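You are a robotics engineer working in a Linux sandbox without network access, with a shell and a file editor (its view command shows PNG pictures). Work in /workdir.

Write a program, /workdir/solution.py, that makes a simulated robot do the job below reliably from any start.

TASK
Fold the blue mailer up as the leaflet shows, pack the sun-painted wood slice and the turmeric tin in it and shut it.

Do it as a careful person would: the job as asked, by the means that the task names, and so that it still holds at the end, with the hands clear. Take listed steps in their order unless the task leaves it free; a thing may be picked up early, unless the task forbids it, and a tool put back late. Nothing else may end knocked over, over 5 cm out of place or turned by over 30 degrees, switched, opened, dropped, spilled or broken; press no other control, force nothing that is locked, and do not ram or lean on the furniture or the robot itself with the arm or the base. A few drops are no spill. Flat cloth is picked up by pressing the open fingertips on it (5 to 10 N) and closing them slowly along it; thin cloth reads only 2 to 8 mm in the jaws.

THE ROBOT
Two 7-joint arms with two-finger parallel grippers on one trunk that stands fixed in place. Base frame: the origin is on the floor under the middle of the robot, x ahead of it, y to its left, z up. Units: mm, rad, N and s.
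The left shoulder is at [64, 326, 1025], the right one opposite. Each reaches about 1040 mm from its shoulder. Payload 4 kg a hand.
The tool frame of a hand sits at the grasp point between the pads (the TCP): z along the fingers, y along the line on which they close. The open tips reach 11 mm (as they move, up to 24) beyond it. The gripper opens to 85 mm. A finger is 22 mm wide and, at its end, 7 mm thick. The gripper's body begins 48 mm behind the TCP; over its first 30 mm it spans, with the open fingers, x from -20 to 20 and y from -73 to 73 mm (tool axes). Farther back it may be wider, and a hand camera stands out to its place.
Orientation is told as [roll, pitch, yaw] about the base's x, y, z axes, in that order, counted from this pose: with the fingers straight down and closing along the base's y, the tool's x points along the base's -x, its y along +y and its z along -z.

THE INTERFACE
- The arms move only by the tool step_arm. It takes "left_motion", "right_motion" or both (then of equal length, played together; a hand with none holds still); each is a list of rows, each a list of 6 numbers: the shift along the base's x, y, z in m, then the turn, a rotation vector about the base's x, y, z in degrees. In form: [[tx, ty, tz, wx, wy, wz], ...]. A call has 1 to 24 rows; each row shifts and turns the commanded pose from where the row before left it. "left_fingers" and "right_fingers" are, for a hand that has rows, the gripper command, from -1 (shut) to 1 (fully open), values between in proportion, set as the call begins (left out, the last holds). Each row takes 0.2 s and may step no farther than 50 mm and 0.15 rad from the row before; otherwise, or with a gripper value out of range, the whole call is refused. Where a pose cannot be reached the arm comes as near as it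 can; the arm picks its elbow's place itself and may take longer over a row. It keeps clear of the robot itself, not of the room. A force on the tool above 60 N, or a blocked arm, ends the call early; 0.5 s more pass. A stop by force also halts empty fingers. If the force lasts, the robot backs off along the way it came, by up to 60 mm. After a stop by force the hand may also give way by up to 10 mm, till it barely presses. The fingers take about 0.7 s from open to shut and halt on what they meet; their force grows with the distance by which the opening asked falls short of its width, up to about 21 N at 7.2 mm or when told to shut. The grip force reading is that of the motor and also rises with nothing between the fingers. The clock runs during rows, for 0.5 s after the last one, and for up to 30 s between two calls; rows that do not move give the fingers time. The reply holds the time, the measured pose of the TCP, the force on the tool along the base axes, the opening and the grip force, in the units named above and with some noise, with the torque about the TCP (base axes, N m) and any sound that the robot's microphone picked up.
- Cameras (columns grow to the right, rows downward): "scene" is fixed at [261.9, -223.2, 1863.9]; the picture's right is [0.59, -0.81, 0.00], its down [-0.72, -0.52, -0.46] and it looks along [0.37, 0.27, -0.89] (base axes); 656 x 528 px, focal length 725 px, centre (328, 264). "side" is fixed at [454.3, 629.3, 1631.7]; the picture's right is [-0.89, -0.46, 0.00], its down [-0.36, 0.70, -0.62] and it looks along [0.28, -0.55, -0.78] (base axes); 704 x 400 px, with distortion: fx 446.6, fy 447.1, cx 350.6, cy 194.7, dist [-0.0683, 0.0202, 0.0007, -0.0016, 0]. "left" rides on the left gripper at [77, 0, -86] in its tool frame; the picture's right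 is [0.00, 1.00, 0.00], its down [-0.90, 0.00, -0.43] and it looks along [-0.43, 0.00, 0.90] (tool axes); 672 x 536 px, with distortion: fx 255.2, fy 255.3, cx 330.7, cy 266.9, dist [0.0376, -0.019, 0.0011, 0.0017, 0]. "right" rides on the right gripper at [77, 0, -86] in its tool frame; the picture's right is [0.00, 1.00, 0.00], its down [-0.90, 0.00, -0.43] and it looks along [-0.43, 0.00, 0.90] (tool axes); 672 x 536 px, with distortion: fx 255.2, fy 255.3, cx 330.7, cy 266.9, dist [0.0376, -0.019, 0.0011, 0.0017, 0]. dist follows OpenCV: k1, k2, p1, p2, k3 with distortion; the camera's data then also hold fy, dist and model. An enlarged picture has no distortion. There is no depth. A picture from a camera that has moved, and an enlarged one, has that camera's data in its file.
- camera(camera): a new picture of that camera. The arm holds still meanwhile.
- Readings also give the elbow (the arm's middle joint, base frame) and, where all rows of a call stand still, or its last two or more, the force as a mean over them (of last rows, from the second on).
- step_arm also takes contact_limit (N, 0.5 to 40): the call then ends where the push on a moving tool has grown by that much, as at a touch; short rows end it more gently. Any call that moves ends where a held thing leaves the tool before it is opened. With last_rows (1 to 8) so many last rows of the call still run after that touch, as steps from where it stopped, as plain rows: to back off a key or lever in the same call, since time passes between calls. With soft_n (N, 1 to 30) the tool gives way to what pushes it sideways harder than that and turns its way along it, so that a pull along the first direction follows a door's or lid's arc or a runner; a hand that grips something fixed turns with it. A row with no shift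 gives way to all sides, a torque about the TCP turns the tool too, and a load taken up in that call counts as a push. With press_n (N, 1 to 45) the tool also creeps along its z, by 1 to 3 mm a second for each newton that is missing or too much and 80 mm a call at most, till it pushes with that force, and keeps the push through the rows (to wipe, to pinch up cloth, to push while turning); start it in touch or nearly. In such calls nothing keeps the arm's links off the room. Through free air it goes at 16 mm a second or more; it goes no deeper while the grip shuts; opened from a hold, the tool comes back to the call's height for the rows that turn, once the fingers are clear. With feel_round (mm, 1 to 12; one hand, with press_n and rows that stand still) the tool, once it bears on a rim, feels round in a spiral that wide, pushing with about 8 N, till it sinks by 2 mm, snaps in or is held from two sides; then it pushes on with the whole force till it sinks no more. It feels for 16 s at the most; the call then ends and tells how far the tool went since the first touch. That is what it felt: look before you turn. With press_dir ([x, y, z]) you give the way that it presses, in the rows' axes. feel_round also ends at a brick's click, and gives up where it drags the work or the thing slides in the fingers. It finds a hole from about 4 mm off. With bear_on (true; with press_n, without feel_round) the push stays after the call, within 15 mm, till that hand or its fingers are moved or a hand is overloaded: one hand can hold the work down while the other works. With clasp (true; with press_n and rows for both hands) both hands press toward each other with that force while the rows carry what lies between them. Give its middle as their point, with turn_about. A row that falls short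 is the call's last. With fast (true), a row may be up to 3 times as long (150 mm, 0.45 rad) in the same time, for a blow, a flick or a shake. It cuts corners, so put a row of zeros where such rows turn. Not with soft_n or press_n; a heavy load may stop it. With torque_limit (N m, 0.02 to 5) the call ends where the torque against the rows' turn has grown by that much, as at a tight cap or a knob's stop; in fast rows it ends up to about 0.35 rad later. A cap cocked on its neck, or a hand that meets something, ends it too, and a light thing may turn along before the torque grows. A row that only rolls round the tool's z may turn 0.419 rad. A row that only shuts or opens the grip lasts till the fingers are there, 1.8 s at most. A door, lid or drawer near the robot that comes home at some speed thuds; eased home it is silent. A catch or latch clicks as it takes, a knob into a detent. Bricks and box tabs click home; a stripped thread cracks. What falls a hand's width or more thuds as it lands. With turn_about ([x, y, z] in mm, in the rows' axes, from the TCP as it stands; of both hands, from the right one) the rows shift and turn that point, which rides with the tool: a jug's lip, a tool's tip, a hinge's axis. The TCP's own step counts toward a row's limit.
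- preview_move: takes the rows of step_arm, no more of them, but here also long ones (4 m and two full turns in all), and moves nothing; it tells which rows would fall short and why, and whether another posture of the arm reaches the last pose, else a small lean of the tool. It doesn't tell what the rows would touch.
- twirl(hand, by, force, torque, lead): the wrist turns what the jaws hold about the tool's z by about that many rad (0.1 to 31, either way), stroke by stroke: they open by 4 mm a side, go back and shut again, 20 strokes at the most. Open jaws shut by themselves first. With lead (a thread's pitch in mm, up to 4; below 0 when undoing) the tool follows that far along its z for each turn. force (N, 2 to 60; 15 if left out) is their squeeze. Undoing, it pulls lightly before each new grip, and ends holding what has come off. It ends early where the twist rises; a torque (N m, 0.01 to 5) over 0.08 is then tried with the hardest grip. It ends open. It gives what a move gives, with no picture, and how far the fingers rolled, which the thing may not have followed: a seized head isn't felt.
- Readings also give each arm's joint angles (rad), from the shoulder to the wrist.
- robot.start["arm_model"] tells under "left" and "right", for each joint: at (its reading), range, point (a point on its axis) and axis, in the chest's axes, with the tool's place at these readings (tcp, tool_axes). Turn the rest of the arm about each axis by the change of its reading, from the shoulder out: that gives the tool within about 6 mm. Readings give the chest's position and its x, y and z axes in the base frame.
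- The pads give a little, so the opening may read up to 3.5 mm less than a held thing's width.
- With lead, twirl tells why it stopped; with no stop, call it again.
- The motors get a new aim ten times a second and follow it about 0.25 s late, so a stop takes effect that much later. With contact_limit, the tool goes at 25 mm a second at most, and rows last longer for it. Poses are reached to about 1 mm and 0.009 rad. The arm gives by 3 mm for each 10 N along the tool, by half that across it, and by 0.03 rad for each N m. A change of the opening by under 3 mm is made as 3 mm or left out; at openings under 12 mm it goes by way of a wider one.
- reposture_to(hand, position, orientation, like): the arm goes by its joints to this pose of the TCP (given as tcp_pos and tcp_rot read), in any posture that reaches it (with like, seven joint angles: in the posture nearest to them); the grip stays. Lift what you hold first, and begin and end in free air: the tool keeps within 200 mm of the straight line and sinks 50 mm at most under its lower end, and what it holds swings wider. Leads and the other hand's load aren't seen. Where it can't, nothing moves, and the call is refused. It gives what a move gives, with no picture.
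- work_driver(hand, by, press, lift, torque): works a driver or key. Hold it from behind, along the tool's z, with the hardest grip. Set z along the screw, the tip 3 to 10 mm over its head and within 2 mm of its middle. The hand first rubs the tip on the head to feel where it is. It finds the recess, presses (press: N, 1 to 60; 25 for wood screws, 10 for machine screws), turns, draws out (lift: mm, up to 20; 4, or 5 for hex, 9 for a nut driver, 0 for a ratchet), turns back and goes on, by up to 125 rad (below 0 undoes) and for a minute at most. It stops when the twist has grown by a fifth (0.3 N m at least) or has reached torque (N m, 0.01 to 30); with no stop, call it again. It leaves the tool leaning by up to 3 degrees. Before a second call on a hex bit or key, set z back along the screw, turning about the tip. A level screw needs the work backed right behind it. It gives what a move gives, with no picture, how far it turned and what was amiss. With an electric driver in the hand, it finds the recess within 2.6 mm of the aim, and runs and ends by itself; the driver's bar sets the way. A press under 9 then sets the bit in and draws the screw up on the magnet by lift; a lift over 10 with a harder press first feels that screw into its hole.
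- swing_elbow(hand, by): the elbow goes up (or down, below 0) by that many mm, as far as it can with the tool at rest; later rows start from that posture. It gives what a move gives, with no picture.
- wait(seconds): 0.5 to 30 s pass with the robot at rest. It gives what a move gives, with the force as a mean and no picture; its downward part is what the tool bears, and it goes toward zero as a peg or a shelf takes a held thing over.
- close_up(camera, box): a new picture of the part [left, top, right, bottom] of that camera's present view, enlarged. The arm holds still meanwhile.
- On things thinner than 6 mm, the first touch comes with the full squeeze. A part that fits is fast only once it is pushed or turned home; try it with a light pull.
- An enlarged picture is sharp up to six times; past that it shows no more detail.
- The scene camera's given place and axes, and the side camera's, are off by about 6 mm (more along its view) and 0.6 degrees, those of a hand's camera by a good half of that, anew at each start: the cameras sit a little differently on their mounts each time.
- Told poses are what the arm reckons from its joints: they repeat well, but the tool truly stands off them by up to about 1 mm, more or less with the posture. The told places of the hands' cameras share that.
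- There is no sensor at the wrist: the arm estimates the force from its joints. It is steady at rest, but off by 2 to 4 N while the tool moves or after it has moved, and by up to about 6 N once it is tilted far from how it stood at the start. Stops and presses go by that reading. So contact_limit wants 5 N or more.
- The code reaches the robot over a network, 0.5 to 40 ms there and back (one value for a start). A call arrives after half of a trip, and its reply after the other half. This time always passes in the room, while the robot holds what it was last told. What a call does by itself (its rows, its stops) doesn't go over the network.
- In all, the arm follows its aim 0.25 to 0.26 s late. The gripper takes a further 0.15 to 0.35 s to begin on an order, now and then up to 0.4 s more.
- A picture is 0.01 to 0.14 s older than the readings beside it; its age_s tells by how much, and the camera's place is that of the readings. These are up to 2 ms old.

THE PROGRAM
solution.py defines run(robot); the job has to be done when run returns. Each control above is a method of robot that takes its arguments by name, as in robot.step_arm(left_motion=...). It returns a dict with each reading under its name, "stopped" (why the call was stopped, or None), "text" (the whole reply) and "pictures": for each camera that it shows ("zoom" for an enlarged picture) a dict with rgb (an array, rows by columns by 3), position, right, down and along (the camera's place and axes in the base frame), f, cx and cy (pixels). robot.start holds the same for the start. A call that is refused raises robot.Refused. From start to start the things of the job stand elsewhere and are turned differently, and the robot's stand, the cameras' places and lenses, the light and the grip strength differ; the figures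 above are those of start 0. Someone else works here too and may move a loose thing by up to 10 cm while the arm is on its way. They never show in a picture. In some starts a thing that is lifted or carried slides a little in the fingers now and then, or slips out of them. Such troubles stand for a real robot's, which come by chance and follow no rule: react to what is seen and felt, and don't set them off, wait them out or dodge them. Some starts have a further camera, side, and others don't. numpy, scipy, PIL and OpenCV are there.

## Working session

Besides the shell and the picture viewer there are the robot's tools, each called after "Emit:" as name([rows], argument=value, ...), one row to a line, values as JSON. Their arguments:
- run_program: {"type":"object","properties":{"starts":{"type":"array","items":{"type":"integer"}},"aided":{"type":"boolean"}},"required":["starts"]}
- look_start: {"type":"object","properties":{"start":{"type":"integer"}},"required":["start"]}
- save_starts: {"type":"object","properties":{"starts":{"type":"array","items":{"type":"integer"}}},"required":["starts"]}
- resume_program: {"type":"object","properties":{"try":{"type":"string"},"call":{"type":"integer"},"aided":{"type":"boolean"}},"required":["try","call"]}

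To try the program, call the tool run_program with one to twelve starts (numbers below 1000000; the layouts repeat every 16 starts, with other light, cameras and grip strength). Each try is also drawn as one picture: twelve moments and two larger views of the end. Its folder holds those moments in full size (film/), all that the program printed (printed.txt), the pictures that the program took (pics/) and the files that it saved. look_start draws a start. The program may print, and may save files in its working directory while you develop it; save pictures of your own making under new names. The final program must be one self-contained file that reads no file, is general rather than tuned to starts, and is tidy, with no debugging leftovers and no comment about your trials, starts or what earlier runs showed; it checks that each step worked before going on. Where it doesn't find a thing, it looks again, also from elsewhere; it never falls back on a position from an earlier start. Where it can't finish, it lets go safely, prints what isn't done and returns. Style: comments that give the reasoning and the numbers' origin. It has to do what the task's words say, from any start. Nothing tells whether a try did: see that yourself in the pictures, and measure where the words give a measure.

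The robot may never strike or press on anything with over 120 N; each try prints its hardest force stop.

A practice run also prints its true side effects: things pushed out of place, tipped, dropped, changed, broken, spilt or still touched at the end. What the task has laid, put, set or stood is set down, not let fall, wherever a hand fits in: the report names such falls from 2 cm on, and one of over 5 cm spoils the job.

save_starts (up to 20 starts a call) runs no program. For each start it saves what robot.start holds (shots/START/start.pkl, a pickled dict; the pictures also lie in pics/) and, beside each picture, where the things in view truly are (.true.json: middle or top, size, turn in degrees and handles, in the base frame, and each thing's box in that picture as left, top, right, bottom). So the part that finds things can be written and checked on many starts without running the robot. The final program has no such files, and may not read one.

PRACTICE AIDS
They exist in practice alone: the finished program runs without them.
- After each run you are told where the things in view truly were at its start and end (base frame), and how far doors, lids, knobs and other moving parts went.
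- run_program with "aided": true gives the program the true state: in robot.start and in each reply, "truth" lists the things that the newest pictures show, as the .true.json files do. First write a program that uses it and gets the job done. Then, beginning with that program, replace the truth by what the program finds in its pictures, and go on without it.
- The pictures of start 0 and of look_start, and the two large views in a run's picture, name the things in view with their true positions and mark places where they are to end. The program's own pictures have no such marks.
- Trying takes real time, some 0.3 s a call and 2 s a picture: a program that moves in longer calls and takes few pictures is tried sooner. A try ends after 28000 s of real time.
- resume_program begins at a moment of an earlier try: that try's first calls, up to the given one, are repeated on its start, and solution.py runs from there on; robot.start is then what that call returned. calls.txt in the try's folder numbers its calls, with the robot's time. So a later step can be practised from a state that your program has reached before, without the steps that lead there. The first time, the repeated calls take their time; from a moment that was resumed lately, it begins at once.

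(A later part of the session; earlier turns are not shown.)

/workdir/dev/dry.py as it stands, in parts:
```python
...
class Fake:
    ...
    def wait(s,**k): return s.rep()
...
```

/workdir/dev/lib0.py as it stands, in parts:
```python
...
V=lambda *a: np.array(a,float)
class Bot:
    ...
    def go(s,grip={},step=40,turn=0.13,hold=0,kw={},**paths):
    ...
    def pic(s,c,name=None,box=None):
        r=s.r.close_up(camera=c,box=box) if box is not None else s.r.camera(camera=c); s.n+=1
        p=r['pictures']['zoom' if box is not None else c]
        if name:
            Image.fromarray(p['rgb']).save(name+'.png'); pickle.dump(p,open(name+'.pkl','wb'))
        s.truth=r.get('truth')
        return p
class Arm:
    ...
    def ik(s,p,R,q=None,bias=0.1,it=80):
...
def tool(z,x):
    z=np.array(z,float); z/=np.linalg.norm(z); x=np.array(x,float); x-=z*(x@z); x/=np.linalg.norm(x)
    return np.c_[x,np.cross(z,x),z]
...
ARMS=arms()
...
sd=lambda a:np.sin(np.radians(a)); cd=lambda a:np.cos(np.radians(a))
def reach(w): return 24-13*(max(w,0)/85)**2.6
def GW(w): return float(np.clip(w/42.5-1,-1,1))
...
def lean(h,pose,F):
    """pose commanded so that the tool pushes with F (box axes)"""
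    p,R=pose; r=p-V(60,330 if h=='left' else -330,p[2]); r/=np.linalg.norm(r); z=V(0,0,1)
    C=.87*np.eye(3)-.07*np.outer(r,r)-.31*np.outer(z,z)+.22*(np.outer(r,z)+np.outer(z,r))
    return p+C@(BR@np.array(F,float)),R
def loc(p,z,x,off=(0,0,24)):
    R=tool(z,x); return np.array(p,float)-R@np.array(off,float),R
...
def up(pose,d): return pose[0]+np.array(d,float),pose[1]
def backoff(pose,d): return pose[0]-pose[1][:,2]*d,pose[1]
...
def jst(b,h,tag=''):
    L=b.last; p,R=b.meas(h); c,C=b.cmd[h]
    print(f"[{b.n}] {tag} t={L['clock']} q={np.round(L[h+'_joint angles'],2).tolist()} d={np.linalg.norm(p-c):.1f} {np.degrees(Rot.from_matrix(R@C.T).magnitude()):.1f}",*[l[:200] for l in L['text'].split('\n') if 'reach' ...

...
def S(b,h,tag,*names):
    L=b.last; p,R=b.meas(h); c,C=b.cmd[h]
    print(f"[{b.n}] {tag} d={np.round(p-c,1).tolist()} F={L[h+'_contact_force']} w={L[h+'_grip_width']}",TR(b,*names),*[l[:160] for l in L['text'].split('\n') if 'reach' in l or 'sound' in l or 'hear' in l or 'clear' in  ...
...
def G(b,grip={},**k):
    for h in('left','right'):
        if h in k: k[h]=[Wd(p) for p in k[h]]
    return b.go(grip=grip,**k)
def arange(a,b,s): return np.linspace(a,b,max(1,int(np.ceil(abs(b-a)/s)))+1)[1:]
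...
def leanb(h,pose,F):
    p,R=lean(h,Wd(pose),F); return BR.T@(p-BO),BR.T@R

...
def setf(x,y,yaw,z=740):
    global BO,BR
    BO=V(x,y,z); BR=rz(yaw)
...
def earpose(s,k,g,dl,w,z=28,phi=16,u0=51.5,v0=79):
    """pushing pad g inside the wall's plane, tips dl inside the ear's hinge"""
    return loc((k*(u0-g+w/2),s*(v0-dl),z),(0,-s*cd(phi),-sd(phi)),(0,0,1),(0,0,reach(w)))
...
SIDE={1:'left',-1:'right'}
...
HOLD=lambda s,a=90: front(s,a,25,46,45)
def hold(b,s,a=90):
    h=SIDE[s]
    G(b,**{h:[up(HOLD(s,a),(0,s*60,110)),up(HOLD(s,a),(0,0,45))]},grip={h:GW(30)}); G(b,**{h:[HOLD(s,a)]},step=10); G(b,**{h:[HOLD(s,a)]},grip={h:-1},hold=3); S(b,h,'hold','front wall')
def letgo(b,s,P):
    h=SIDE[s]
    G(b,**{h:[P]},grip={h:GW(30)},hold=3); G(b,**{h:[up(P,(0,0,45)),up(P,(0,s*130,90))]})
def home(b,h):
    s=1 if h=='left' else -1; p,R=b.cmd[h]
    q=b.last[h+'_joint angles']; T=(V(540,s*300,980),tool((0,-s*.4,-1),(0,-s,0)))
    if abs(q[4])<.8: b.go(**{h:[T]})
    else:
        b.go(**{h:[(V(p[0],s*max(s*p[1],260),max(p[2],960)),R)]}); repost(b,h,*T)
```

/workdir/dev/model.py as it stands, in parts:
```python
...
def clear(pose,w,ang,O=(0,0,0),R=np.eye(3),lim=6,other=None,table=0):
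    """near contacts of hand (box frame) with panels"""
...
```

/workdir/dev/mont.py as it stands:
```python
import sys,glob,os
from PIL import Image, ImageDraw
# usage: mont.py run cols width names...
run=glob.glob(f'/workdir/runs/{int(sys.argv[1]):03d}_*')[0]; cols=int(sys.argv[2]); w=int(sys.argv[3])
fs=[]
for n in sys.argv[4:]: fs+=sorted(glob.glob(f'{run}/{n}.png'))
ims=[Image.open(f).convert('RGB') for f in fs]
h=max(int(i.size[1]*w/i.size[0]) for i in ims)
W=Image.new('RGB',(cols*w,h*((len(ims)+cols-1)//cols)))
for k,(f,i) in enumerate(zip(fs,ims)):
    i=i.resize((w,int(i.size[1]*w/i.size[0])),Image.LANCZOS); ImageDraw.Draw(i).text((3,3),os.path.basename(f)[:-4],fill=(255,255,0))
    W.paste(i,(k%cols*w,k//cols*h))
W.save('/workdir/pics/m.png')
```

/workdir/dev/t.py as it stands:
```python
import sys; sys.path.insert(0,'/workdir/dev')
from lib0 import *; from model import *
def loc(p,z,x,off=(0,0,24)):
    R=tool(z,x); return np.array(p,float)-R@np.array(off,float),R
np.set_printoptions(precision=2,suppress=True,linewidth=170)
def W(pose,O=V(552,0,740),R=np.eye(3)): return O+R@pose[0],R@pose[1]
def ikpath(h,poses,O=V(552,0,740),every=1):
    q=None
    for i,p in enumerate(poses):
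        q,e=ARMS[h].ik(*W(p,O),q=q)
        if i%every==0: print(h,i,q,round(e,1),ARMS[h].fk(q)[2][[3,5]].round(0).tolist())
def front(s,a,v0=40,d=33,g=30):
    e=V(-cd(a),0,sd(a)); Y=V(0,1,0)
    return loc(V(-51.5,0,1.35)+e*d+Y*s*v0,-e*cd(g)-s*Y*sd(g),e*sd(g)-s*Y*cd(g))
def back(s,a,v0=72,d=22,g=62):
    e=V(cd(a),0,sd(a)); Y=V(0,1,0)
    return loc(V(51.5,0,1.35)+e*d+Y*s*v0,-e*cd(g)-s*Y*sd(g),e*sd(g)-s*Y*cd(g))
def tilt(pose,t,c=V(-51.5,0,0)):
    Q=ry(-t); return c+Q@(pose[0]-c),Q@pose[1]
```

```bash
cd /workdir
cat >> dev/lib0.py <<'E'
def tuckframe(th,a):
    """corner (tuck hinge), direction of the tuck and its outer normal"""
    c=V(51.5-99*sd(th),0,60.35+99*cd(th)); t=th+a
    return c,V(-sd(t),0,cd(t)),V(cd(t),0,sd(t))
def tuckpinch(s,a,th=0,r=29):
    c,e,n=tuckframe(th,a); return loc(c+e*r+V(0,s*35,0),(0,-s,0),-e)
def closer(s,th,a,lean,w=50,l=34,v=0,off=(0,0,0)):
    c,e,n=tuckframe(th,a); p=c+e*l+n*1.35+V(0,s*v,0)+V(*off)
    R=tool((sd(lean),0,-cd(lean)),(0,-s,0)); return p+V(cd(lean),0,sd(lean))*w/2-R[:,2]*reach(w),R
def topress(s,w=68,z=62,v=77): return loc((0,s*v,z),(0,-s*cd(6),-sd(6)),(0,0,1),(-11,0,reach(w)))
def wing(b,s,u0=52.):
    h=SIDE[s]; name=h+' lid wing'
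    E=lambda g,dl,w=0: earpose(s,1,g,dl,w,z=112,phi=10,u0=u0,v0=71) if w==0 else earpose(s,1,g+w/2,dl,w,z=112,phi=10,u0=u0,v0=71)
    G(b,**{h:[E(-36,-90)]},grip={h:-1})
    G(b,**{h:[E(-36,-38),E(10,-38),E(24,-26)]},step=12,hold=1); S(b,h,'45',name,'lid')
    G(b,**{h:[E(24,-16),E(20,-10)]},step=6,hold=1); S(b,h,'80',name,'lid')
    G(b,**{h:[E(20,-10,w=38)]},grip={h:GW(38)},hold=3)
    G(b,**{h:[E(10,-8,w=38),E(9,15,w=38),E(7,28,w=38)]},step=8,hold=1); S(b,h,'140',name,'lid')
    G(b,**{h:[E(2,28)]},grip={h:-1},hold=3,step=3); S(b,h,'shut',name,'lid')
    G(b,**{h:[E(9,28,w=38)]},grip={h:GW(38)},hold=2,step=3)
    G(b,**{h:[E(9,-20,w=38),E(9,-80,w=38)]},step=15); S(b,h,'rest',name,'lid')
E
cat > /tmp/a.py <<'E'
exec(open('/workdir/dev/t.py').read())
from lib0 import front,back
box={'front':90,'back':90,**{n+s:90 for n in('fear','bear','outer','top','inner') for s in'LR'}}
q=None
for a in(0,60,115):
    p=tuckpinch(1,a); q,e=ARMS['left'].ik(*W(p,V(580,0,740)),q=q); print(a,clear(p,3,{**box,'tuck':a},lim=12,other=(HOLD(-1),3)),q,round(e))
box.update(wingL=90,wingR=90); q=None
for th,a,l in[(0,60,0),(10,68,0),(30,72,0),(45,85,6),(55,105,12),(57,110,12),(62,108,10),(66,105,8)]:
    p=closer(-1,th,a,l); q,e=ARMS['right'].ik(*W(p,V(580,0,740)),q=q); print(th,a,clear(p,50,{**box,'tuck':a,'lid':th},lim=10,other=(topress(1),68)),q,round(e))
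print(clear(topress(1),68,{**box,'tuck':90,'lid':90},lim=10),ARMS['left'].ik(*W(topress(1),V(580,0,740))))
E
python3 /tmp/a.py
```

```text
0 lid/spr+:9.3 lid/spr-:9.3 tuck/pad+:0.1 tuck/pad-:0.2 other fol-/cam:102 [-0.59  1.64 -1.32  1.31 -0.22  0.87 -1.23] 0
60 lid/spr+:9.3 lid/spr-:9.3 tuck/pad+:0.1 tuck/pad-:0.2 other pad-/cam:83 [-0.64  1.69 -1.34  1.41 -0.16  0.81 -0.19] 0
115 lid/spr-:2.4 lid/knu-:5.0 tuck/pad+:0.1 tuck/pad-:0.1 wingL/cou-:-7.3 wingL/palm:-7.3 other pad+/cam:91 [-0.63  1.74 -1.34  1.39 -0.11  0.81  0.79] 0
0 60 tuck/pad-:-2.8 tuck/fol-:-1.4 other pad-/pad-:114 [ 0.52  0.95 -0.03  0.68  0.02  1.5   1.04] 0
10 68 tuck/pad-:-1.3 tuck/fol-:2.9 other pad+/pad-:104 [ 0.53  0.9  -0.03  0.84  0.02  1.41  1.02] 0
30 72 tuck/pad-:0.2 tuck/fol-:6.9 other pad-/pad+:85 [ 0.55  0.83 -0.04  1.05  0.03  1.26  0.99] 0
45 85 lid/pad+:3.6 tuck/pad-:0.3 tuck/fol-:8.1 other pad-/pad+:69 [0.63 0.77 0.03 1.29 0.05 1.   0.94] 0
55 105 lid/pad+:1.9 tuck/pad-:0.3 tuck/fol-:8.2 other pad-/pad+:64 [0.71 0.75 0.11 1.43 0.06 0.8  0.89] 0
57 110 lid/pad+:1.6 lid/fol+:9.9 tuck/pad-:0.3 tuck/fol-:8.0 other pad-/pad+:64 [0.71 0.76 0.11 1.43 0.06 0.79 0.89] 0
62 108 lid/pad+:-2.1 lid/fol+:5.0 tuck/pad-:0.3 tuck/fol-:7.6 other spr-/pad+:63 [0.68 0.78 0.08 1.41 0.06 0.82 0.91] 0
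66 105 front/pad-:4.4 lid/pad+:-3.4 lid/fol+:0.3 tuck/pad-:0.2 tuck/fol-:7.4 other spr-/pad+:61 [0.66 0.8  0.06 1.38 0.05 0.85 0.92] 0
front/fol+:4.3 front/pad+:9.8 back/fol-:4.3 back/pad-:9.8 lid/pad+:3.4 lid/pad-:3.4 fearL/pad+:3.7 fearL/fol+:5.0 bearL/pad-:3.7 bearL/fol-:5.0 outerL/pad+:0.9 outerL/pad-:0.9 topL/pad+:0.3 topL/pad-:0.3 innerL/pad+:0.5 innerL/pad-:0.5 wingL/pad+:4.7 wingL/pad-:4.7 (array([-0.71,  1.77, -1.24,  1.43, -0.04,  0.81,  1.96]), np.float64(5.776334643177215e-13))
```

```bash
cd /workdir; python3 - <<'E'
s=open('dev/lib0.py').read()
s=s.replace("return loc(c+e*r+V(0,s*35,0),(0,-s,0),-e)","return loc(c+e*r+V(0,s*36,0),V(0,-s,0)*cd(25)-e*sd(25),-e)").replace("def tuckpinch(s,a,th=0,r=29)","def tuckpinch(s,a,th=0,r=20)")
open('dev/lib0.py','w').write(s)
s=open('/tmp/a.py').read()
s=s.replace("(30,72,0),(45,85,6),(55,105,12),(57,110,12),(62,108,10),(66,105,8)","(30,72,3),(45,85,10),(55,105,16),(57,110,17),(62,108,17),(66,105,17)")
open('/tmp/a.py','w').write(s)
E
python3 /tmp/a.py | cut -c1-150
cat > dev/e7.py <<'E'
def run(robot):
    b=Bot(robot); setf(579.5,0,0); T=('tuck flap','lid')
    hold(b,-1)
    P=lambda a:tuckpinch(1,a)
    b.go(left=[(V(600,300,1000),tool((0,-1,-.6),(1,0,0)))],grip={'left':GW(34)})
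    G(b,left=[backoff(P(0),110)]); jst(b,'left'); G(b,left=[P(0)],step=15); G(b,left=[P(0)],grip={'left':-1},hold=3); S(b,'left','pinched',*T)
    G(b,left=[P(a) for a in arange(0,115,7)],hold=1); S(b,'left','115',*T)
    G(b,left=[P(a) for a in arange(115,57,7)],hold=1); S(b,'left','57',*T)
    G(b,left=[P(57)],grip={'left':GW(24)},hold=3); G(b,left=[backoff(P(57),70)],step=15); S(b,'left','rest',*T)
    G(b,left=[up(P(57),(0,140,0))]); wing(b,1)
    home(b,'left'); letgo(b,-1,HOLD(-1)); hold(b,1); wing(b,-1); letgo(b,1,HOLD(1)); home(b,'right')
    b.pic('right','r1'); b.pic('scene','s1')
    H=topress(1)
    G(b,left=[up(H,(0,60,40)),up(H,(0,0,12))],grip={'left':GW(68)}); G(b,left=[H,leanb('left',H,(0,0,-18))],step=4,hold=1); S(b,'left','pressing',*T)
    C=lambda *a,**k: closer(-1,*a,**k)
    G(b,right=[up(C(0,60,0),(0,-60,60)),up(C(0,60,0),(0,0,20))],grip={'right':GW(50)})
    for k in [(10,68,0),(30,72,3),(45,85,10),(55,105,16),(57,110,17),(66,105,17)]:
        G(b,right=[C(*k)],step=6,hold=1); S(b,'right',k,*T,'left lid wing','right lid wing')
    b.pic('left','l2')
    G(b,right=[loc((-15,0,z),(0,0,-1),(0,1,0),(0,0,24)) for z in(120,)],step=10,hold=1); S(b,'right','off',*T)
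    G(b,right=[loc((-30,0,z),(0,0,-1),(0,1,0),(0,0,24)) for z in(120,)],grip={'right':-1},hold=2)
    G(b,right=[loc((-30,0,z),(0,0,-1),(0,1,0),(0,0,24)) for z in(62,)],step=6,hold=1); S(b,'right','down',*T)
    G(b,right=[loc((-30,0,z),(0,0,-1),(0,1,0),(0,0,24)) for z in(120,)],step=6,hold=1); S(b,'right','up',*T)
    G(b,left=[up(H,(0,0,12)),up(H,(0,80,60))]); b.pic('left','l3'); b.pic('scene','s3')
E
cat dev/lib0.py dev/e7.py > solution.py
```

```text
0 lid/pad+:8.7 lid/pad-:8.7 tuck/pad+:0.1 tuck/pad-:0.2 other fol-/cam:99 [-0.5   1.24 -1.08  1.35 -0.21  0.82 -1.46] 0
60 lid/pad+:8.7 lid/pad-:8.7 tuck/pad+:0.1 tuck/pad-:0.2 other pad-/cam:88 [-0.73  1.55 -1.35  1.88 -0.03  0.04 -0.4 ] 0
115 lid/fol-:4.0 lid/pad-:4.4 tuck/pad+:0.1 tuck/pad-:0.1 wingL/knu-:9.0 wingL/spr-:10.2 other fol+/cam:91 [-0.79  2.13 -1.52  1.76  0.    0.24  0.93]
0 60 tuck/pad-:-2.8 tuck/fol-:-1.4 other pad-/pad-:114 [ 0.52  0.95 -0.03  0.68  0.02  1.5   1.04] 0
10 68 tuck/pad-:-1.3 tuck/fol-:2.9 other pad+/pad-:104 [ 0.53  0.9  -0.03  0.84  0.02  1.41  1.02] 0
30 72 tuck/pad-:0.1 tuck/fol-:6.6 other pad-/pad+:85 [ 0.58  0.8  -0.01  1.13  0.04  1.18  0.97] 0
45 85 lid/pad+:5.7 tuck/pad-:0.3 tuck/fol-:8.0 other pad-/pad+:69 [0.69 0.73 0.08 1.38 0.06 0.9  0.91] 0
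55 105 lid/pad+:4.2 tuck/pad-:0.3 tuck/fol-:8.2 other pad-/pad+:64 [0.78 0.72 0.18 1.51 0.08 0.7  0.86] 0
57 110 lid/pad+:4.4 tuck/pad-:0.3 tuck/fol-:8.1 other pad-/pad+:64 [0.8  0.72 0.2  1.53 0.08 0.67 0.85] 0
62 108 front/pad-:10.0 lid/pad+:1.1 lid/fol+:9.6 tuck/pad-:0.3 tuck/fol-:8.1 other spr-/pad+:63 [0.8  0.73 0.2  1.54 0.08 0.64 0.85] 0
66 105 front/pad-:3.4 front/fol-:9.3 lid/pad+:-1.4 lid/fol+:6.6 tuck/pad-:0.3 tuck/fol-:8.0 other spr-/pad+:62 [0.81 0.74 0.21 1.56 0.08 0.63 0.84] 0
front/fol+:4.3 front/pad+:9.8 back/fol-:4.3 back/pad-:9.8 lid/pad+:3.4 lid/pad-:3.4 fearL/pad+:3.7 fearL/fol+:5.0 bearL/pad-:3.7 bearL/fol-:5.0 outerL
```

Emit:
resume_program(try="029_start0", call=158, aided=true)

```text
start 0: the program ran to its end; ended at 424 s after 59 calls; force stops 0; side effects: gift box lid is still touched; picture: runs/030_start0/film.png
truly, at the start (base frame, mm): blue mailer middle [622.0, 9.0, 741.0], turned -89.0 degrees; sun-painted wood slice middle [696.0, 347.0, 748.0], turned -61.0 degrees; blue mailer inside top [626.0, 9.0, 743.0], turned -89.0 degrees; turmeric tin middle [814.0, -197.0, 748.0], turned -102.0 degrees; blue mailer left inner wall middle [619.0, 186.0, 741.0], turned to -0.0 degrees (shut 90.0, open 0.0); blue mailer left front ear middle [541.0, 110.0, 741.0], turned to -0.0 degrees (shut 90.0, open 0.0); blue mailer left wall top middle [620.0, 154.0, 741.0], turned to -0.0 degrees (shut 90.0, open 0.0); blue mailer left outer wall middle [620.0, 122.0, 741.0], turned to -0.0 degrees (shut 90.0, open 0.0); blue mailer front wall middle [541.0, 7.0, 741.0], turned to 0.0 degrees (shut 90.0, open 0.0); blue mailer left back ear middle [700.0, 112.0, 741.0], turned to 0.0 degrees (shut 90.0, open 0.0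)
truly, at the end (base frame, mm): blue mailer middle [574.0, 0.0, 742.0], turned -96.0 degrees; sun-painted wood slice middle [696.0, 347.0, 748.0], turned -61.0 degrees; turmeric tin middle [814.0, -197.0, 748.0], turned -102.0 degrees; blue mailer tuck flap middle [519.0, 6.0, 850.0], turned to 57.1 degrees (shut 90.0, open 0.0); blue mailer lid middle [583.0, -1.0, 830.0], turned to 52.6 degrees (shut 90.0, open 0.0); blue mailer right lid wing middle [563.0, -71.0, 813.0], turned to 89.8 degrees (shut 90.0, open 0.0); blue mailer left lid wing middle [578.0, 72.0, 813.0], turned to 90.5 degrees (shut 90.0, open 0.0); blue mailer right wall top middle [565.0, -80.0, 801.0], turned to 87.7 degrees (shut 90.0, open 0.0); blue mailer front wall middle [522.0, 5.0, 771.0], turned to 89.8 degrees (shut 90.0, open 0.0); blue mailer left wall top middle [582.0, 80.0, 800.0], turned to 94.9 degrees (shut 90.0, open 0.0); blue mailer back wall middle [624.0, -5.0, 771.0], turned to 91.2 degrees (shut 90.0, open 0.0); blue mailer right inner wall middle [566.0, -76.0, 772.0], turned to 91.6 degrees (shut 90.0, open 0.0); blue mailer left inner wall middle [581.0, 76.0, 771.0], turned to 84.4 degrees (shut 90.0, open 0.0); blue mailer right outer wall middle [565.0, -83.0, 771.0], turned to 89.5 degrees (shut 90.0, open 0.0); blue mailer left outer wall middle [582.0, 83.0, 771.0], turned to 89.6 degrees (shut 90.0, open 0.0)
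truly, parts that move: blue mailer left inner wall turns from 90 (shut) to 0 (open) degrees: -0 at the start, -0 to 87.1 on the way, 84.4 at the end; blue mailer left front ear turns from 90 (shut) to 0 (open) degrees: -0 at the start, -0 to 89.5 on the way, 89.4 at the end; blue mailer left wall top turns from 90 (shut) to 0 (open) degrees: -0 at the start, -0 to 95 on the way, 94.9 at the end; blue mailer left outer wall turns from 90 (shut) to 0 (open) degrees: -0 at the start, -0 to 89.6 on the way, 89.6 at the end; blue mailer front wall turns from 90 (shut) to 0 (open) degrees: 0 at the start, 0 to 91.3 on the way, 89.8 at the end; blue mailer left back ear turns from 90 (shut) to 0 (open) degrees: 0 at the start, 0 to 89.5 on the way, 89.5 at the end; blue mailer right wall top turns from 90 (shut) to 0 (open) degrees: 99.4 at the start, 70.6 to 99.4 on the way, 87.7 at the end; blue mailer right inner wall turns from 90 (shut) to 0 (open) degrees: 41 at the start, 41 to 109.5 on the way, 91.6 at the end
[-1.3, -0.9, -0.8] F=[2.7, 4.3, -0.3] w=38.1 left lid wing=138.0 lid=-0.8 box=[580.0, 0.0, 742.0],-1.0,1
[18] shut d=[-0.9, -0.3, -0.2] F=[2.1, 2.3, 1.9] w=7.3 left lid wing=172.0 lid=-0.1 box=[578.0, 0.0, 742.0],0.0,0
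[20] rest d=[-1.0, -0.7, -0.3] F=[1.8, 0.6, 0.1] w=38.1 left lid wing=90.5 lid=-1.4 box=[579.0, 0.0, 742.0],0.0,0
repost left [-0.54  0.57 -0.59  1.48 -0.08  1.19  1.62] None
[27] hold d=[0.4, -0.6, -0.4] F=[2.0, 2.6, 1.1] w=3.2 front wall=89.6 box=[579.0, 4.0, 741.0],0.0,0
[29] 45 d=[-0.4, -1.7, 0.4] F=[-1.8, -1.3, -0.2] w=0.0 right lid wing=38.1 lid=None box=[579.0, 4.0, 742.0],0.0,1
[30] 80 d=[-1.1, -1.4, 0.9] F=[-2.1, -4.1, 0.3] w=0.0 right lid wing=54.0 lid=None box=[580.0, 6.0, 743.0],1.0,1
[32] 140 d=[-1.3, -1.7, 0.2] F=[-3.1, -1.1, -1.0] w=38.1 right lid wing=130.6 lid=-0.1 box=[580.0, 5.0, 742.0],1.0,0
[33] shut d=[-0.7, -1.8, 1.1] F=[-1.4, -0.2, -0.7] w=5.9 right lid wing=172.0 lid=-0.0 box=[578.0, 5.0, 742.0],0.0,0
[35] rest d=[-1.2, -1.4, 0.8] F=[-2.8, 1.9, 0.0] w=38.1 right lid wing=90.0 lid=-1.2 box=[579.0, 5.0, 742.0],0.0,0
[42] pressing d=[3.7, -0.6, 8.2] F=[7.9, -0.9, 14.0] w=68.0 tuck flap=56.6 lid=-0.0 box=[584.0, 2.0, 742.0],-3.0,1
[44] (10, 68, 0) d=[-0.1, -1.3, -1.2] F=[-0.3, 0.3, 0.1] w=50.0 tuck flap=80.2 lid=5.3 left lid wing=90.5 right lid wing=89.9 box=[583.0, 2.0, 742.0],-3.0,0
[45] (30, 72, 3) d=[-0.9, -1.1, 0.2] F=[1.3, 1.4, 0.4] w=50.8 tuck flap=81.6 lid=22.6 left lid wing=90.5 right lid wing=89.9 box=[583.0, 2.0, 741.0],-3.0,0
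[46] (45, 85, 10) d=[-1.2, -0.8, 0.1] F=[-1.9, 1.3, 1.3] w=51.3 tuck flap=86.5 lid=40.1 left lid wing=90.4 right lid wing=89.9 box=[583.0, 2.0, 741.0],-3.0,0
[47] (55, 105, 16) d=[-1.7, -0.9, 0.4] F=[-3.1, 1.7, 0.7] w=51.3 tuck flap=100.8 lid=51.1 left lid wing=90.4 right lid wing=89.9 box=[583.0, 2.0, 741.0],-3.0,0
[48] (57, 110, 17) d=[-1.6, -1.1, 0.1] F=[-3.1, 0.2, 1.1] w=51.3 tuck flap=104.1 lid=53.4 left lid wing=90.4 right lid wing=89.9 box=[583.0, 2.0, 741.0],-3.0,0
[49] (66, 105, 17) d=[0.5, -0.6, 6.8] F=[-2.9, -0.7, 10.2] w=53.2 tuck flap=101.3 lid=58.9 left lid wing=90.4 right lid wing=89.9 box=[583.0, 2.0, 741.0],-3.0,0
(held thing left)
[52] off d=[0.3, 0.3, -0.5] F=[-1.2, 1.2, 0.8] w=49.7 tuck flap=75.7 lid=39.1 box=[585.0, 3.0, 741.0],-2.0,0
(held thing left)
[55] down d=[1.5, 0.8, 19.5] F=[-6.5, -3.9, 29.5] w=0.0 tuck flap=57.3 lid=74.8 box=[579.0, 2.0, 741.0],-3.0,0
[56] up d=[-0.1, 0.5, 0.6] F=[0.2, 1.2, -0.6] w=0.0 tuck flap=57.1 lid=52.3 box=[574.0, 0.0, 741.0],-6.0,0
```

```bash
cd /workdir; cut -c1-200 runs/030_start0/printed.txt | head -12; python3 dev/mont.py 030 3 520 r1 s1 l2; grep -n -i "camera" runs/030_start0/calls.txt | tail -6
```

```text
[3] hold d=[-0.4, -1.5, 0.3] F=[-2.6, 1.4, -1.0] w=3.2 front wall=90.0 box=[579.0, 0.0, 742.0],0.0,0
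[5]  t=324.3 q=[-0.29, 0.9, -0.19, 1.31, -1.0, 1.37, -0.97] d=0.5 0.3
[7] pinched d=[0.4, -0.7, -0.2] F=[0.9, 1.2, 1.1] w=3.2 tuck flap=0.1 lid=0.7 box=[579.0, 0.0, 742.0],0.0,0
[8] 115 d=[-0.7, -1.0, 0.1] F=[0.2, 1.1, 2.8] w=3.2 tuck flap=113.0 lid=2.2 box=[580.0, 0.0, 742.0],0.0,0
[9] 57 d=[0.4, -0.9, -0.5] F=[1.0, 1.2, -1.6] w=2.7 tuck flap=56.7 lid=0.9 box=[579.0, 0.0, 742.0],0.0,0
[11] rest d=[-0.0, 0.0, -0.8] F=[2.9, 0.8, -1.6] w=24.0 tuck flap=56.7 lid=0.9 box=[579.0, 0.0, 742.0],0.0,0
[14] 45 d=[-0.7, -0.3, -0.7] F=[4.0, 4.4, -1.1] w=0.0 left lid wing=41.2 lid=5.4 box=[580.0, 0.0, 744.0],0.0,2
[15] 80 d=[-0.9, -0.5, -0.2] F=[0.2, 6.3, 0.7] w=0.0 left lid wing=70.0 lid=1.8 box=[581.0, -2.0, 743.0],-1.0,1
[17] 140 d=[-1.3, -0.9, -0.8] F=[2.7, 4.3, -0.3] w=38.1 left lid wing=138.0 lid=-0.8 box=[580.0, 0.0, 742.0],-1.0,1
[18] shut d=[-0.9, -0.3, -0.2] F=[2.1, 2.3, 1.9] w=7.3 left lid wing=172.0 lid=-0.1 box=[578.0, 0.0, 742.0],0.0,0
[20] rest d=[-1.0, -0.7, -0.3] F=[1.8, 0.6, 0.1] w=38.1 left lid wing=90.5 lid=-1.4 box=[579.0, 0.0, 742.0],0.0,0
repost left [-0.54  0.57 -0.59  1.48 -0.08  1.19  1.62] None
158:158 311.5 s camera
197:197 392.9 s camera
198:198 393.0 s camera
208:208 411.2 s camera
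216:216 423.8 s camera
217:217 424.0 s camera
```

View /workdir/pics/m.png

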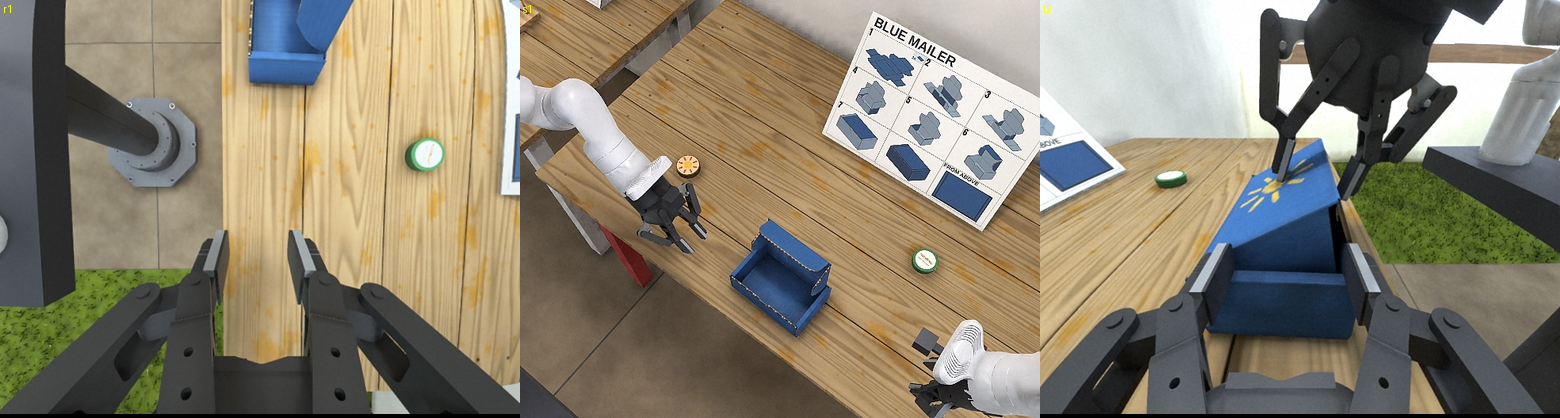

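```bash
cd /workdir
cat > dev/e8.py <<'E'
def run(robot):
    b=Bot(robot); setf(583,2,-3); T=('tuck flap','lid'); H=topress(1)
    C=lambda *a,**k: closer(-1,*a,**k)
    G(b,right=[up(C(0,60,0),(0,-60,60)),up(C(0,60,0),(0,0,20))],grip={'right':GW(50)})
    for k in [[(10,68,0),(30,72,3),(43,88,10)],[(52,112,18),(55,116,20)],[(62,114,20)],[(66,110,20)]]:
        G(b,right=[C(*q) for q in k],step=6,hold=1); S(b,'right',k[-1],*T,'left lid wing','right lid wing')
    b.pic('left','l2')
    D=lambda u,z,w=50: loc((u,0,z),(0,0,-1),(0,1,0),(0,0,reach(w)))
    G(b,right=[up(C(66,110,20),(-12,0,8))],step=4,hold=1); S(b,'right','eased',*T)
    G(b,right=[D(-40,120)],step=10,hold=1); S(b,'right','off',*T)
    G(b,right=[D(-30,120,0)],grip={'right':-1},hold=2)
    G(b,right=[D(-30,66,0)],step=6,hold=1); S(b,'right','down',*T)
    G(b,right=[D(-30,59,0)],step=3,hold=1); S(b,'right','down',*T)
    G(b,right=[D(-30,120,0)],step=6,hold=1); S(b,'right','up',*T)
    p,R=b.cmd['left']; b.go(left=[(p+V(0,0,15),R),(p+V(0,80,60),R)]); b.last=robot.wait(seconds=10); S(b,'right','end',*T); b.pic('left','l3'); b.pic('scene','s3')
E
cat dev/lib0.py dev/e8.py > solution.py
```

```text
(no output)
```

Emit:
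resume_program(try="030_start0", call=200, aided=true)

```text
start 0: the program ran to its end; ended at 435 s after 17 calls; force stops 0; side effects: gift box lid is still touched; picture: runs/031_start0/film.png
truly, at the start (base frame, mm): blue mailer middle [622.0, 9.0, 741.0], turned -89.0 degrees; sun-painted wood slice middle [696.0, 347.0, 748.0], turned -61.0 degrees; blue mailer inside top [626.0, 9.0, 743.0], turned -89.0 degrees; turmeric tin middle [814.0, -197.0, 748.0], turned -102.0 degrees; blue mailer left inner wall middle [619.0, 186.0, 741.0], turned to -0.0 degrees (shut 90.0, open 0.0); blue mailer left front ear middle [541.0, 110.0, 741.0], turned to -0.0 degrees (shut 90.0, open 0.0); blue mailer left wall top middle [620.0, 154.0, 741.0], turned to -0.0 degrees (shut 90.0, open 0.0); blue mailer left outer wall middle [620.0, 122.0, 741.0], turned to -0.0 degrees (shut 90.0, open 0.0); blue mailer front wall middle [541.0, 7.0, 741.0], turned to 0.0 degrees (shut 90.0, open 0.0); blue mailer left back ear middle [700.0, 112.0, 741.0], turned to 0.0 degrees (shut 90.0, open 0.0)
truly, at the end (base frame, mm): blue mailer middle [575.0, 1.0, 742.0], turned -94.0 degrees; sun-painted wood slice middle [696.0, 347.0, 748.0], turned -61.0 degrees; turmeric tin middle [814.0, -197.0, 748.0], turned -102.0 degrees; blue mailer tuck flap middle [522.0, 5.0, 849.0], turned to 63.0 degrees (shut 90.0, open 0.0); blue mailer lid middle [585.0, 0.0, 830.0], turned to 51.9 degrees (shut 90.0, open 0.0); blue mailer left lid wing middle [578.0, 73.0, 813.0], turned to 90.5 degrees (shut 90.0, open 0.0); blue mailer right lid wing middle [566.0, -71.0, 813.0], turned to 89.8 degrees (shut 90.0, open 0.0); blue mailer front wall middle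 [523.0, 5.0, 771.0], turned to 89.5 degrees (shut 90.0, open 0.0); blue mailer right wall top middle [569.0, -79.0, 801.0], turned to 87.8 degrees (shut 90.0, open 0.0); blue mailer left wall top middle [581.0, 81.0, 800.0], turned to 94.9 degrees (shut 90.0, open 0.0); blue mailer back wall middle [626.0, -3.0, 771.0], turned to 91.3 degrees (shut 90.0, open 0.0); blue mailer left outer wall middle [581.0, 84.0, 771.0], turned to 89.6 degrees (shut 90.0, open 0.0); blue mailer right inner wall middle [569.0, -75.0, 772.0], turned to 91.5 degrees (shut 90.0, open 0.0); blue mailer left inner wall middle [581.0, 77.0, 771.0], turned to 84.4 degrees (shut 90.0, open 0.0); blue mailer right front ear middle [539.0, -77.0, 770.0], turned to 89.4 degrees (shut 90.0, open 0.0); blue mailer right outer wall middle [568.0, -83.0, 771.0], turned to 89.5 degrees (shut 90.0, open 0.0)
truly, parts that move: blue mailer left inner wall turns from 90 (shut) to 0 (open) degrees: -0 at the start, -0 to 87.1 on the way, 84.4 at the end; blue mailer left front ear turns from 90 (shut) to 0 (open) degrees: -0 at the start, -0 to 89.5 on the way, 89.4 at the end; blue mailer left wall top turns from 90 (shut) to 0 (open) degrees: -0 at the start, -0 to 95.1 on the way, 94.9 at the end; blue mailer left outer wall turns from 90 (shut) to 0 (open) degrees: -0 at the start, -0 to 89.6 on the way, 89.6 at the end; blue mailer front wall turns from 90 (shut) to 0 (open) degrees: 0 at the start, 0 to 91.3 on the way, 89.5 at the end; blue mailer left back ear turns from 90 (shut) to 0 (open) degrees: 0 at the start, 0 to 89.5 on the way, 89.5 at the end; blue mailer right lid wing turns from 90 (shut) to 0 (open) degrees: 1.2 at the start, 1.2 to 172 on the way, 89.8 at the end; blue mailer left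 lid wing turns from 90 (shut) to 0 (open) degrees: 0.5 at the start, 0.5 to 172 on the way, 90.5 at the end
[2] (43, 88, 10) d=[-1.1, 1.6, 1.2] F=[-1.2, 0.9, 2.9] w=51.3 tuck flap=93.2 lid=35.0 left lid wing=90.5 right lid wing=89.9 box=[583.0, 2.0, 741.0],-3.0,0
[3] (55, 116, 20) d=[-1.0, 1.1, 1.1] F=[-2.6, 2.1, 2.2] w=51.3 tuck flap=115.1 lid=43.1 left lid wing=90.4 right lid wing=89.9 box=[583.0, 2.0, 741.0],-3.0,0
[4] (62, 114, 20) d=[-0.7, 1.4, 2.9] F=[-3.3, 1.0, 3.2] w=52.1 tuck flap=113.4 lid=51.2 left lid wing=90.4 right lid wing=89.9 box=[583.0, 2.0, 741.0],-3.0,0
[5] (66, 110, 20) d=[-0.6, 1.5, 2.9] F=[-3.2, 1.5, 3.5] w=52.1 tuck flap=110.2 lid=58.8 left lid wing=90.4 right lid wing=89.9 box=[583.0, 2.0, 741.0],-3.0,0
(held thing left)
[8] eased d=[1.0, -0.6, -0.5] F=[0.8, -0.4, -0.2] w=50.5 tuck flap=105.1 lid=58.8 box=[579.0, 1.0, 741.0],-4.0,0
[9] off d=[1.0, -0.8, -0.3] F=[0.5, 1.6, 0.6] w=50.5 tuck flap=66.4 lid=42.8 box=[575.0, 2.0, 741.0],-5.0,0
[11] down d=[1.2, 0.1, 14.8] F=[-4.9, -2.2, 22.5] w=0.0 tuck flap=63.0 lid=75.0 box=[583.0, 3.0, 741.0],-3.0,0
[12] down d=[2.0, 0.4, 21.8] F=[-6.9, -3.9, 32.4] w=0.0 tuck flap=63.0 lid=75.1 box=[583.0, 3.0, 741.0],-3.0,0
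[13] up d=[0.4, -0.9, -0.8] F=[0.3, 1.2, -1.6] w=0.0 tuck flap=63.0 lid=52.0 box=[575.0, 1.0, 742.0],-4.0,0
[14] end d=[0.5, -0.8, -0.8] F=[0.4, 1.4, -1.6] w=0.0 tuck flap=63.0 lid=51.9 box=[575.0, 1.0, 742.0],-4.0,0
```

```bash
cd /workdir; cat >> dev/lib0.py <<'E'
def straddle(s,th,a,w=40,l=30):
    """front tip on the tuck at l from its crease, rear tip on the lid"""
    c,e,n=tuckframe(th,a); p=c+e*l+n*1.35; d=V(sd(th),0,-cd(th)); o=c+V(cd(th),0,sd(th))*1.35
    k=(p-o)@d; l1=k+np.sqrt(w*w-np.sum((p-o-k*d)**2)); y=o+l1*d-p
    return closer(s,th,a,max(0,np.degrees(np.arctan2(y[2],y[0]))),w,l)
def onlid(s,th,l1,lean,w=40):
    c,e,n=tuckframe(th,0); p=c-e*l1+n*1.35
    R=tool((sd(lean),0,-cd(lean)),(0,-s,0)); return p-V(cd(lean),0,sd(lean))*w/2-R[:,2]*reach(w),R
E
cat > dev/e8.py <<'E'
def run(robot):
    b=Bot(robot); setf(579,5,0); T=('tuck flap','lid'); H=topress(1)
    G(b,left=[up(H,(0,60,40)),up(H,(0,0,12))],grip={'left':GW(68)}); S(b,'left','over',*T); G(b,left=[H,up(H,(0,0,-10))],step=4,hold=1); S(b,'left','pressing',*T)
    C=lambda *a,**k: straddle(-1,*a,**k)
    G(b,right=[up(C(0,60),(0,-60,60)),up(C(0,60),(0,0,20))],grip={'right':GW(40)})
    for k in [[(10,68),(30,72),(43,88)],[(50,110),(54,115)],[(60,114)],[(66,111)]]:
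        G(b,right=[C(*q) for q in k],step=6,hold=1); S(b,'right',k[-1],*T)
    b.pic('left','l2')
    for k in [(70,28,12),(80,24,5),(90,24,5)]:
        G(b,right=[onlid(-1,*k)],step=4,hold=1); S(b,'right',k,*T)
    G(b,right=[up(onlid(-1,90,24,5),(0,0,-5))],step=4,hold=1); S(b,'right','firm',*T)
    G(b,right=[up(onlid(-1,90,24,5),(0,0,60))],step=6,hold=1); S(b,'right','up',*T)
    p,R=b.cmd['left']; b.go(left=[(p+V(0,0,20),R),(p+V(0,80,60),R)]); b.last=robot.wait(seconds=10); S(b,'right','end',*T); b.pic('left','l3'); b.pic('scene','s3')
E
cat dev/lib0.py dev/e8.py > solution.py
```

```text
(no output)
```

Emit:
resume_program(try="030_start0", call=198, aided=true)

```text
start 0: the program ran to its end; ended at 429 s after 17 calls; force stops 0; side effects: none; picture: runs/032_start0/film.png
truly, at the start (base frame, mm): blue mailer middle [622.0, 9.0, 741.0], turned -89.0 degrees; sun-painted wood slice middle [696.0, 347.0, 748.0], turned -61.0 degrees; blue mailer inside top [626.0, 9.0, 743.0], turned -89.0 degrees; turmeric tin middle [814.0, -197.0, 748.0], turned -102.0 degrees; blue mailer left inner wall middle [619.0, 186.0, 741.0], turned to -0.0 degrees (shut 90.0, open 0.0); blue mailer left front ear middle [541.0, 110.0, 741.0], turned to -0.0 degrees (shut 90.0, open 0.0); blue mailer left wall top middle [620.0, 154.0, 741.0], turned to -0.0 degrees (shut 90.0, open 0.0); blue mailer left outer wall middle [620.0, 122.0, 741.0], turned to -0.0 degrees (shut 90.0, open 0.0); blue mailer front wall middle [541.0, 7.0, 741.0], turned to 0.0 degrees (shut 90.0, open 0.0); blue mailer left back ear middle [700.0, 112.0, 741.0], turned to 0.0 degrees (shut 90.0, open 0.0)
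truly, at the end (base frame, mm): blue mailer middle [583.0, 5.0, 741.0], turned -93.0 degrees; sun-painted wood slice middle [696.0, 347.0, 748.0], turned -61.0 degrees; turmeric tin middle [814.0, -197.0, 748.0], turned -102.0 degrees; blue mailer tuck flap middle [535.0, 8.0, 800.0], turned to 101.4 degrees (shut 90.0, open 0.0); blue mailer lid middle [585.0, 5.0, 813.0], turned to 74.1 degrees (shut 90.0, open 0.0); blue mailer front wall middle [531.0, 8.0, 771.0], turned to 89.1 degrees (shut 90.0, open 0.0); blue mailer left wall top middle [587.0, 86.0, 800.0], turned to 94.3 degrees (shut 90.0, open 0.0); blue mailer right lid wing middle [575.0, -66.0, 793.0], turned to 89.9 degrees (shut 90.0, open 0.0); blue mailer right wall top middle [578.0, -75.0, 801.0], turned to 87.4 degrees (shut 90.0, open 0.0); blue mailer left lid wing middle [583.0, 77.0, 793.0], turned to 90.4 degrees (shut 90.0, open 0.0); blue mailer left outer wall middle [587.0, 89.0, 771.0], turned to 89.6 degrees (shut 90.0, open 0.0); blue mailer left front ear middle [557.0, 87.0, 770.0], turned to 89.4 degrees (shut 90.0, open 0.0); blue mailer left inner wall middle [586.0, 82.0, 771.0], turned to 85.0 degrees (shut 90.0, open 0.0); blue mailer right front ear middle [549.0, -73.0, 770.0], turned to 89.4 degrees (shut 90.0, open 0.0); blue mailer right inner wall middle [579.0, -71.0, 772.0], turned to 91.9 degrees (shut 90.0, open 0.0); blue mailer right outer wall middle [578.0, -78.0, 771.0], turned to 89.5 degrees (shut 90.0, open 0.0)
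truly, parts that move: blue mailer left inner wall turns from 90 (shut) to 0 (open) degrees: -0 at the start, -0 to 87.1 on the way, 85 at the end; blue mailer left front ear turns from 90 (shut) to 0 (open) degrees: -0 at the start, -0 to 90.1 on the way, 89.4 at the end; blue mailer left wall top turns from 90 (shut) to 0 (open) degrees: -0 at the start, -0 to 94.4 on the way, 94.3 at the end; blue mailer left outer wall turns from 90 (shut) to 0 (open) degrees: -0 at the start, -0 to 90.4 on the way, 89.6 at the end; blue mailer front wall turns from 90 (shut) to 0 (open) degrees: 0 at the start, 0 to 91.3 on the way, 89.1 at the end; blue mailer left back ear turns from 90 (shut) to 0 (open) degrees: 0 at the start, 0 to 90.1 on the way, 89.5 at the end; blue mailer right lid wing turns from 90 (shut) to 0 (open) degrees: 1.2 at the start, 1.2 to 172 on the way, 89.9 at the end; blue mailer left lid wing turns from 90 (shut) to 0 (open) degrees: 0.5 at the start, 0.5 to 172 on the way, 90.4 at the end
[1] over d=[0.5, -0.5, -0.3] F=[3.5, 4.1, -0.3] w=68.0 tuck flap=56.6 lid=-1.2 box=[584.0, 5.0, 741.0],-3.0,0
[2] pressing d=[0.9, -0.6, 8.2] F=[2.8, 1.4, 15.3] w=68.0 tuck flap=56.6 lid=-1.2 box=[584.0, 5.0, 741.0],-3.0,0
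[4] (43, 88) d=[-0.5, 0.2, 0.6] F=[-1.3, 1.5, 1.3] w=40.8 tuck flap=82.1 lid=42.9 box=[584.0, 5.0, 741.0],-3.0,0
[5] (54, 115) d=[-1.6, 0.0, 1.5] F=[-3.8, 1.6, 2.7] w=41.3 tuck flap=102.4 lid=55.4 box=[584.0, 5.0, 741.0],-3.0,0
[6] (60, 114) d=[0.0, 0.2, 2.1] F=[-1.6, 1.3, 1.7] w=41.3 tuck flap=104.9 lid=59.4 box=[584.0, 5.0, 741.0],-3.0,0
[7] (66, 111) d=[0.1, 0.4, 0.7] F=[-0.3, 1.5, 0.7] w=41.3 tuck flap=104.9 lid=64.6 box=[584.0, 5.0, 741.0],-3.0,0
[9] (70, 28, 12) d=[1.0, -0.6, 0.9] F=[2.4, 0.2, 0.3] w=40.5 tuck flap=104.0 lid=68.1 box=[583.0, 5.0, 741.0],-3.0,0
[10] (80, 24, 5) d=[2.3, -0.1, 4.8] F=[2.9, 0.3, 6.3] w=40.8 tuck flap=101.4 lid=74.4 box=[583.0, 5.0, 741.0],-3.0,0
[11] (90, 24, 5) d=[7.7, -0.2, 15.0] F=[5.3, -2.3, 18.7] w=44.3 tuck flap=101.3 lid=74.6 box=[583.0, 5.0, 741.0],-3.0,0
[12] firm d=[12.0, -0.1, 17.0] F=[11.2, -1.2, 20.6] w=46.7 tuck flap=101.3 lid=74.7 box=[583.0, 5.0, 742.0],-3.0,0
[13] up d=[-0.0, 0.1, -0.1] F=[-1.1, 0.9, -1.7] w=39.7 tuck flap=101.4 lid=74.3 box=[583.0, 5.0, 741.0],-3.0,0
[14] end d=[0.2, 0.1, -0.2] F=[-1.3, 1.0, -1.6] w=39.7 tuck flap=101.4 lid=74.1 box=[583.0, 5.0, 741.0],-3.0,0
```

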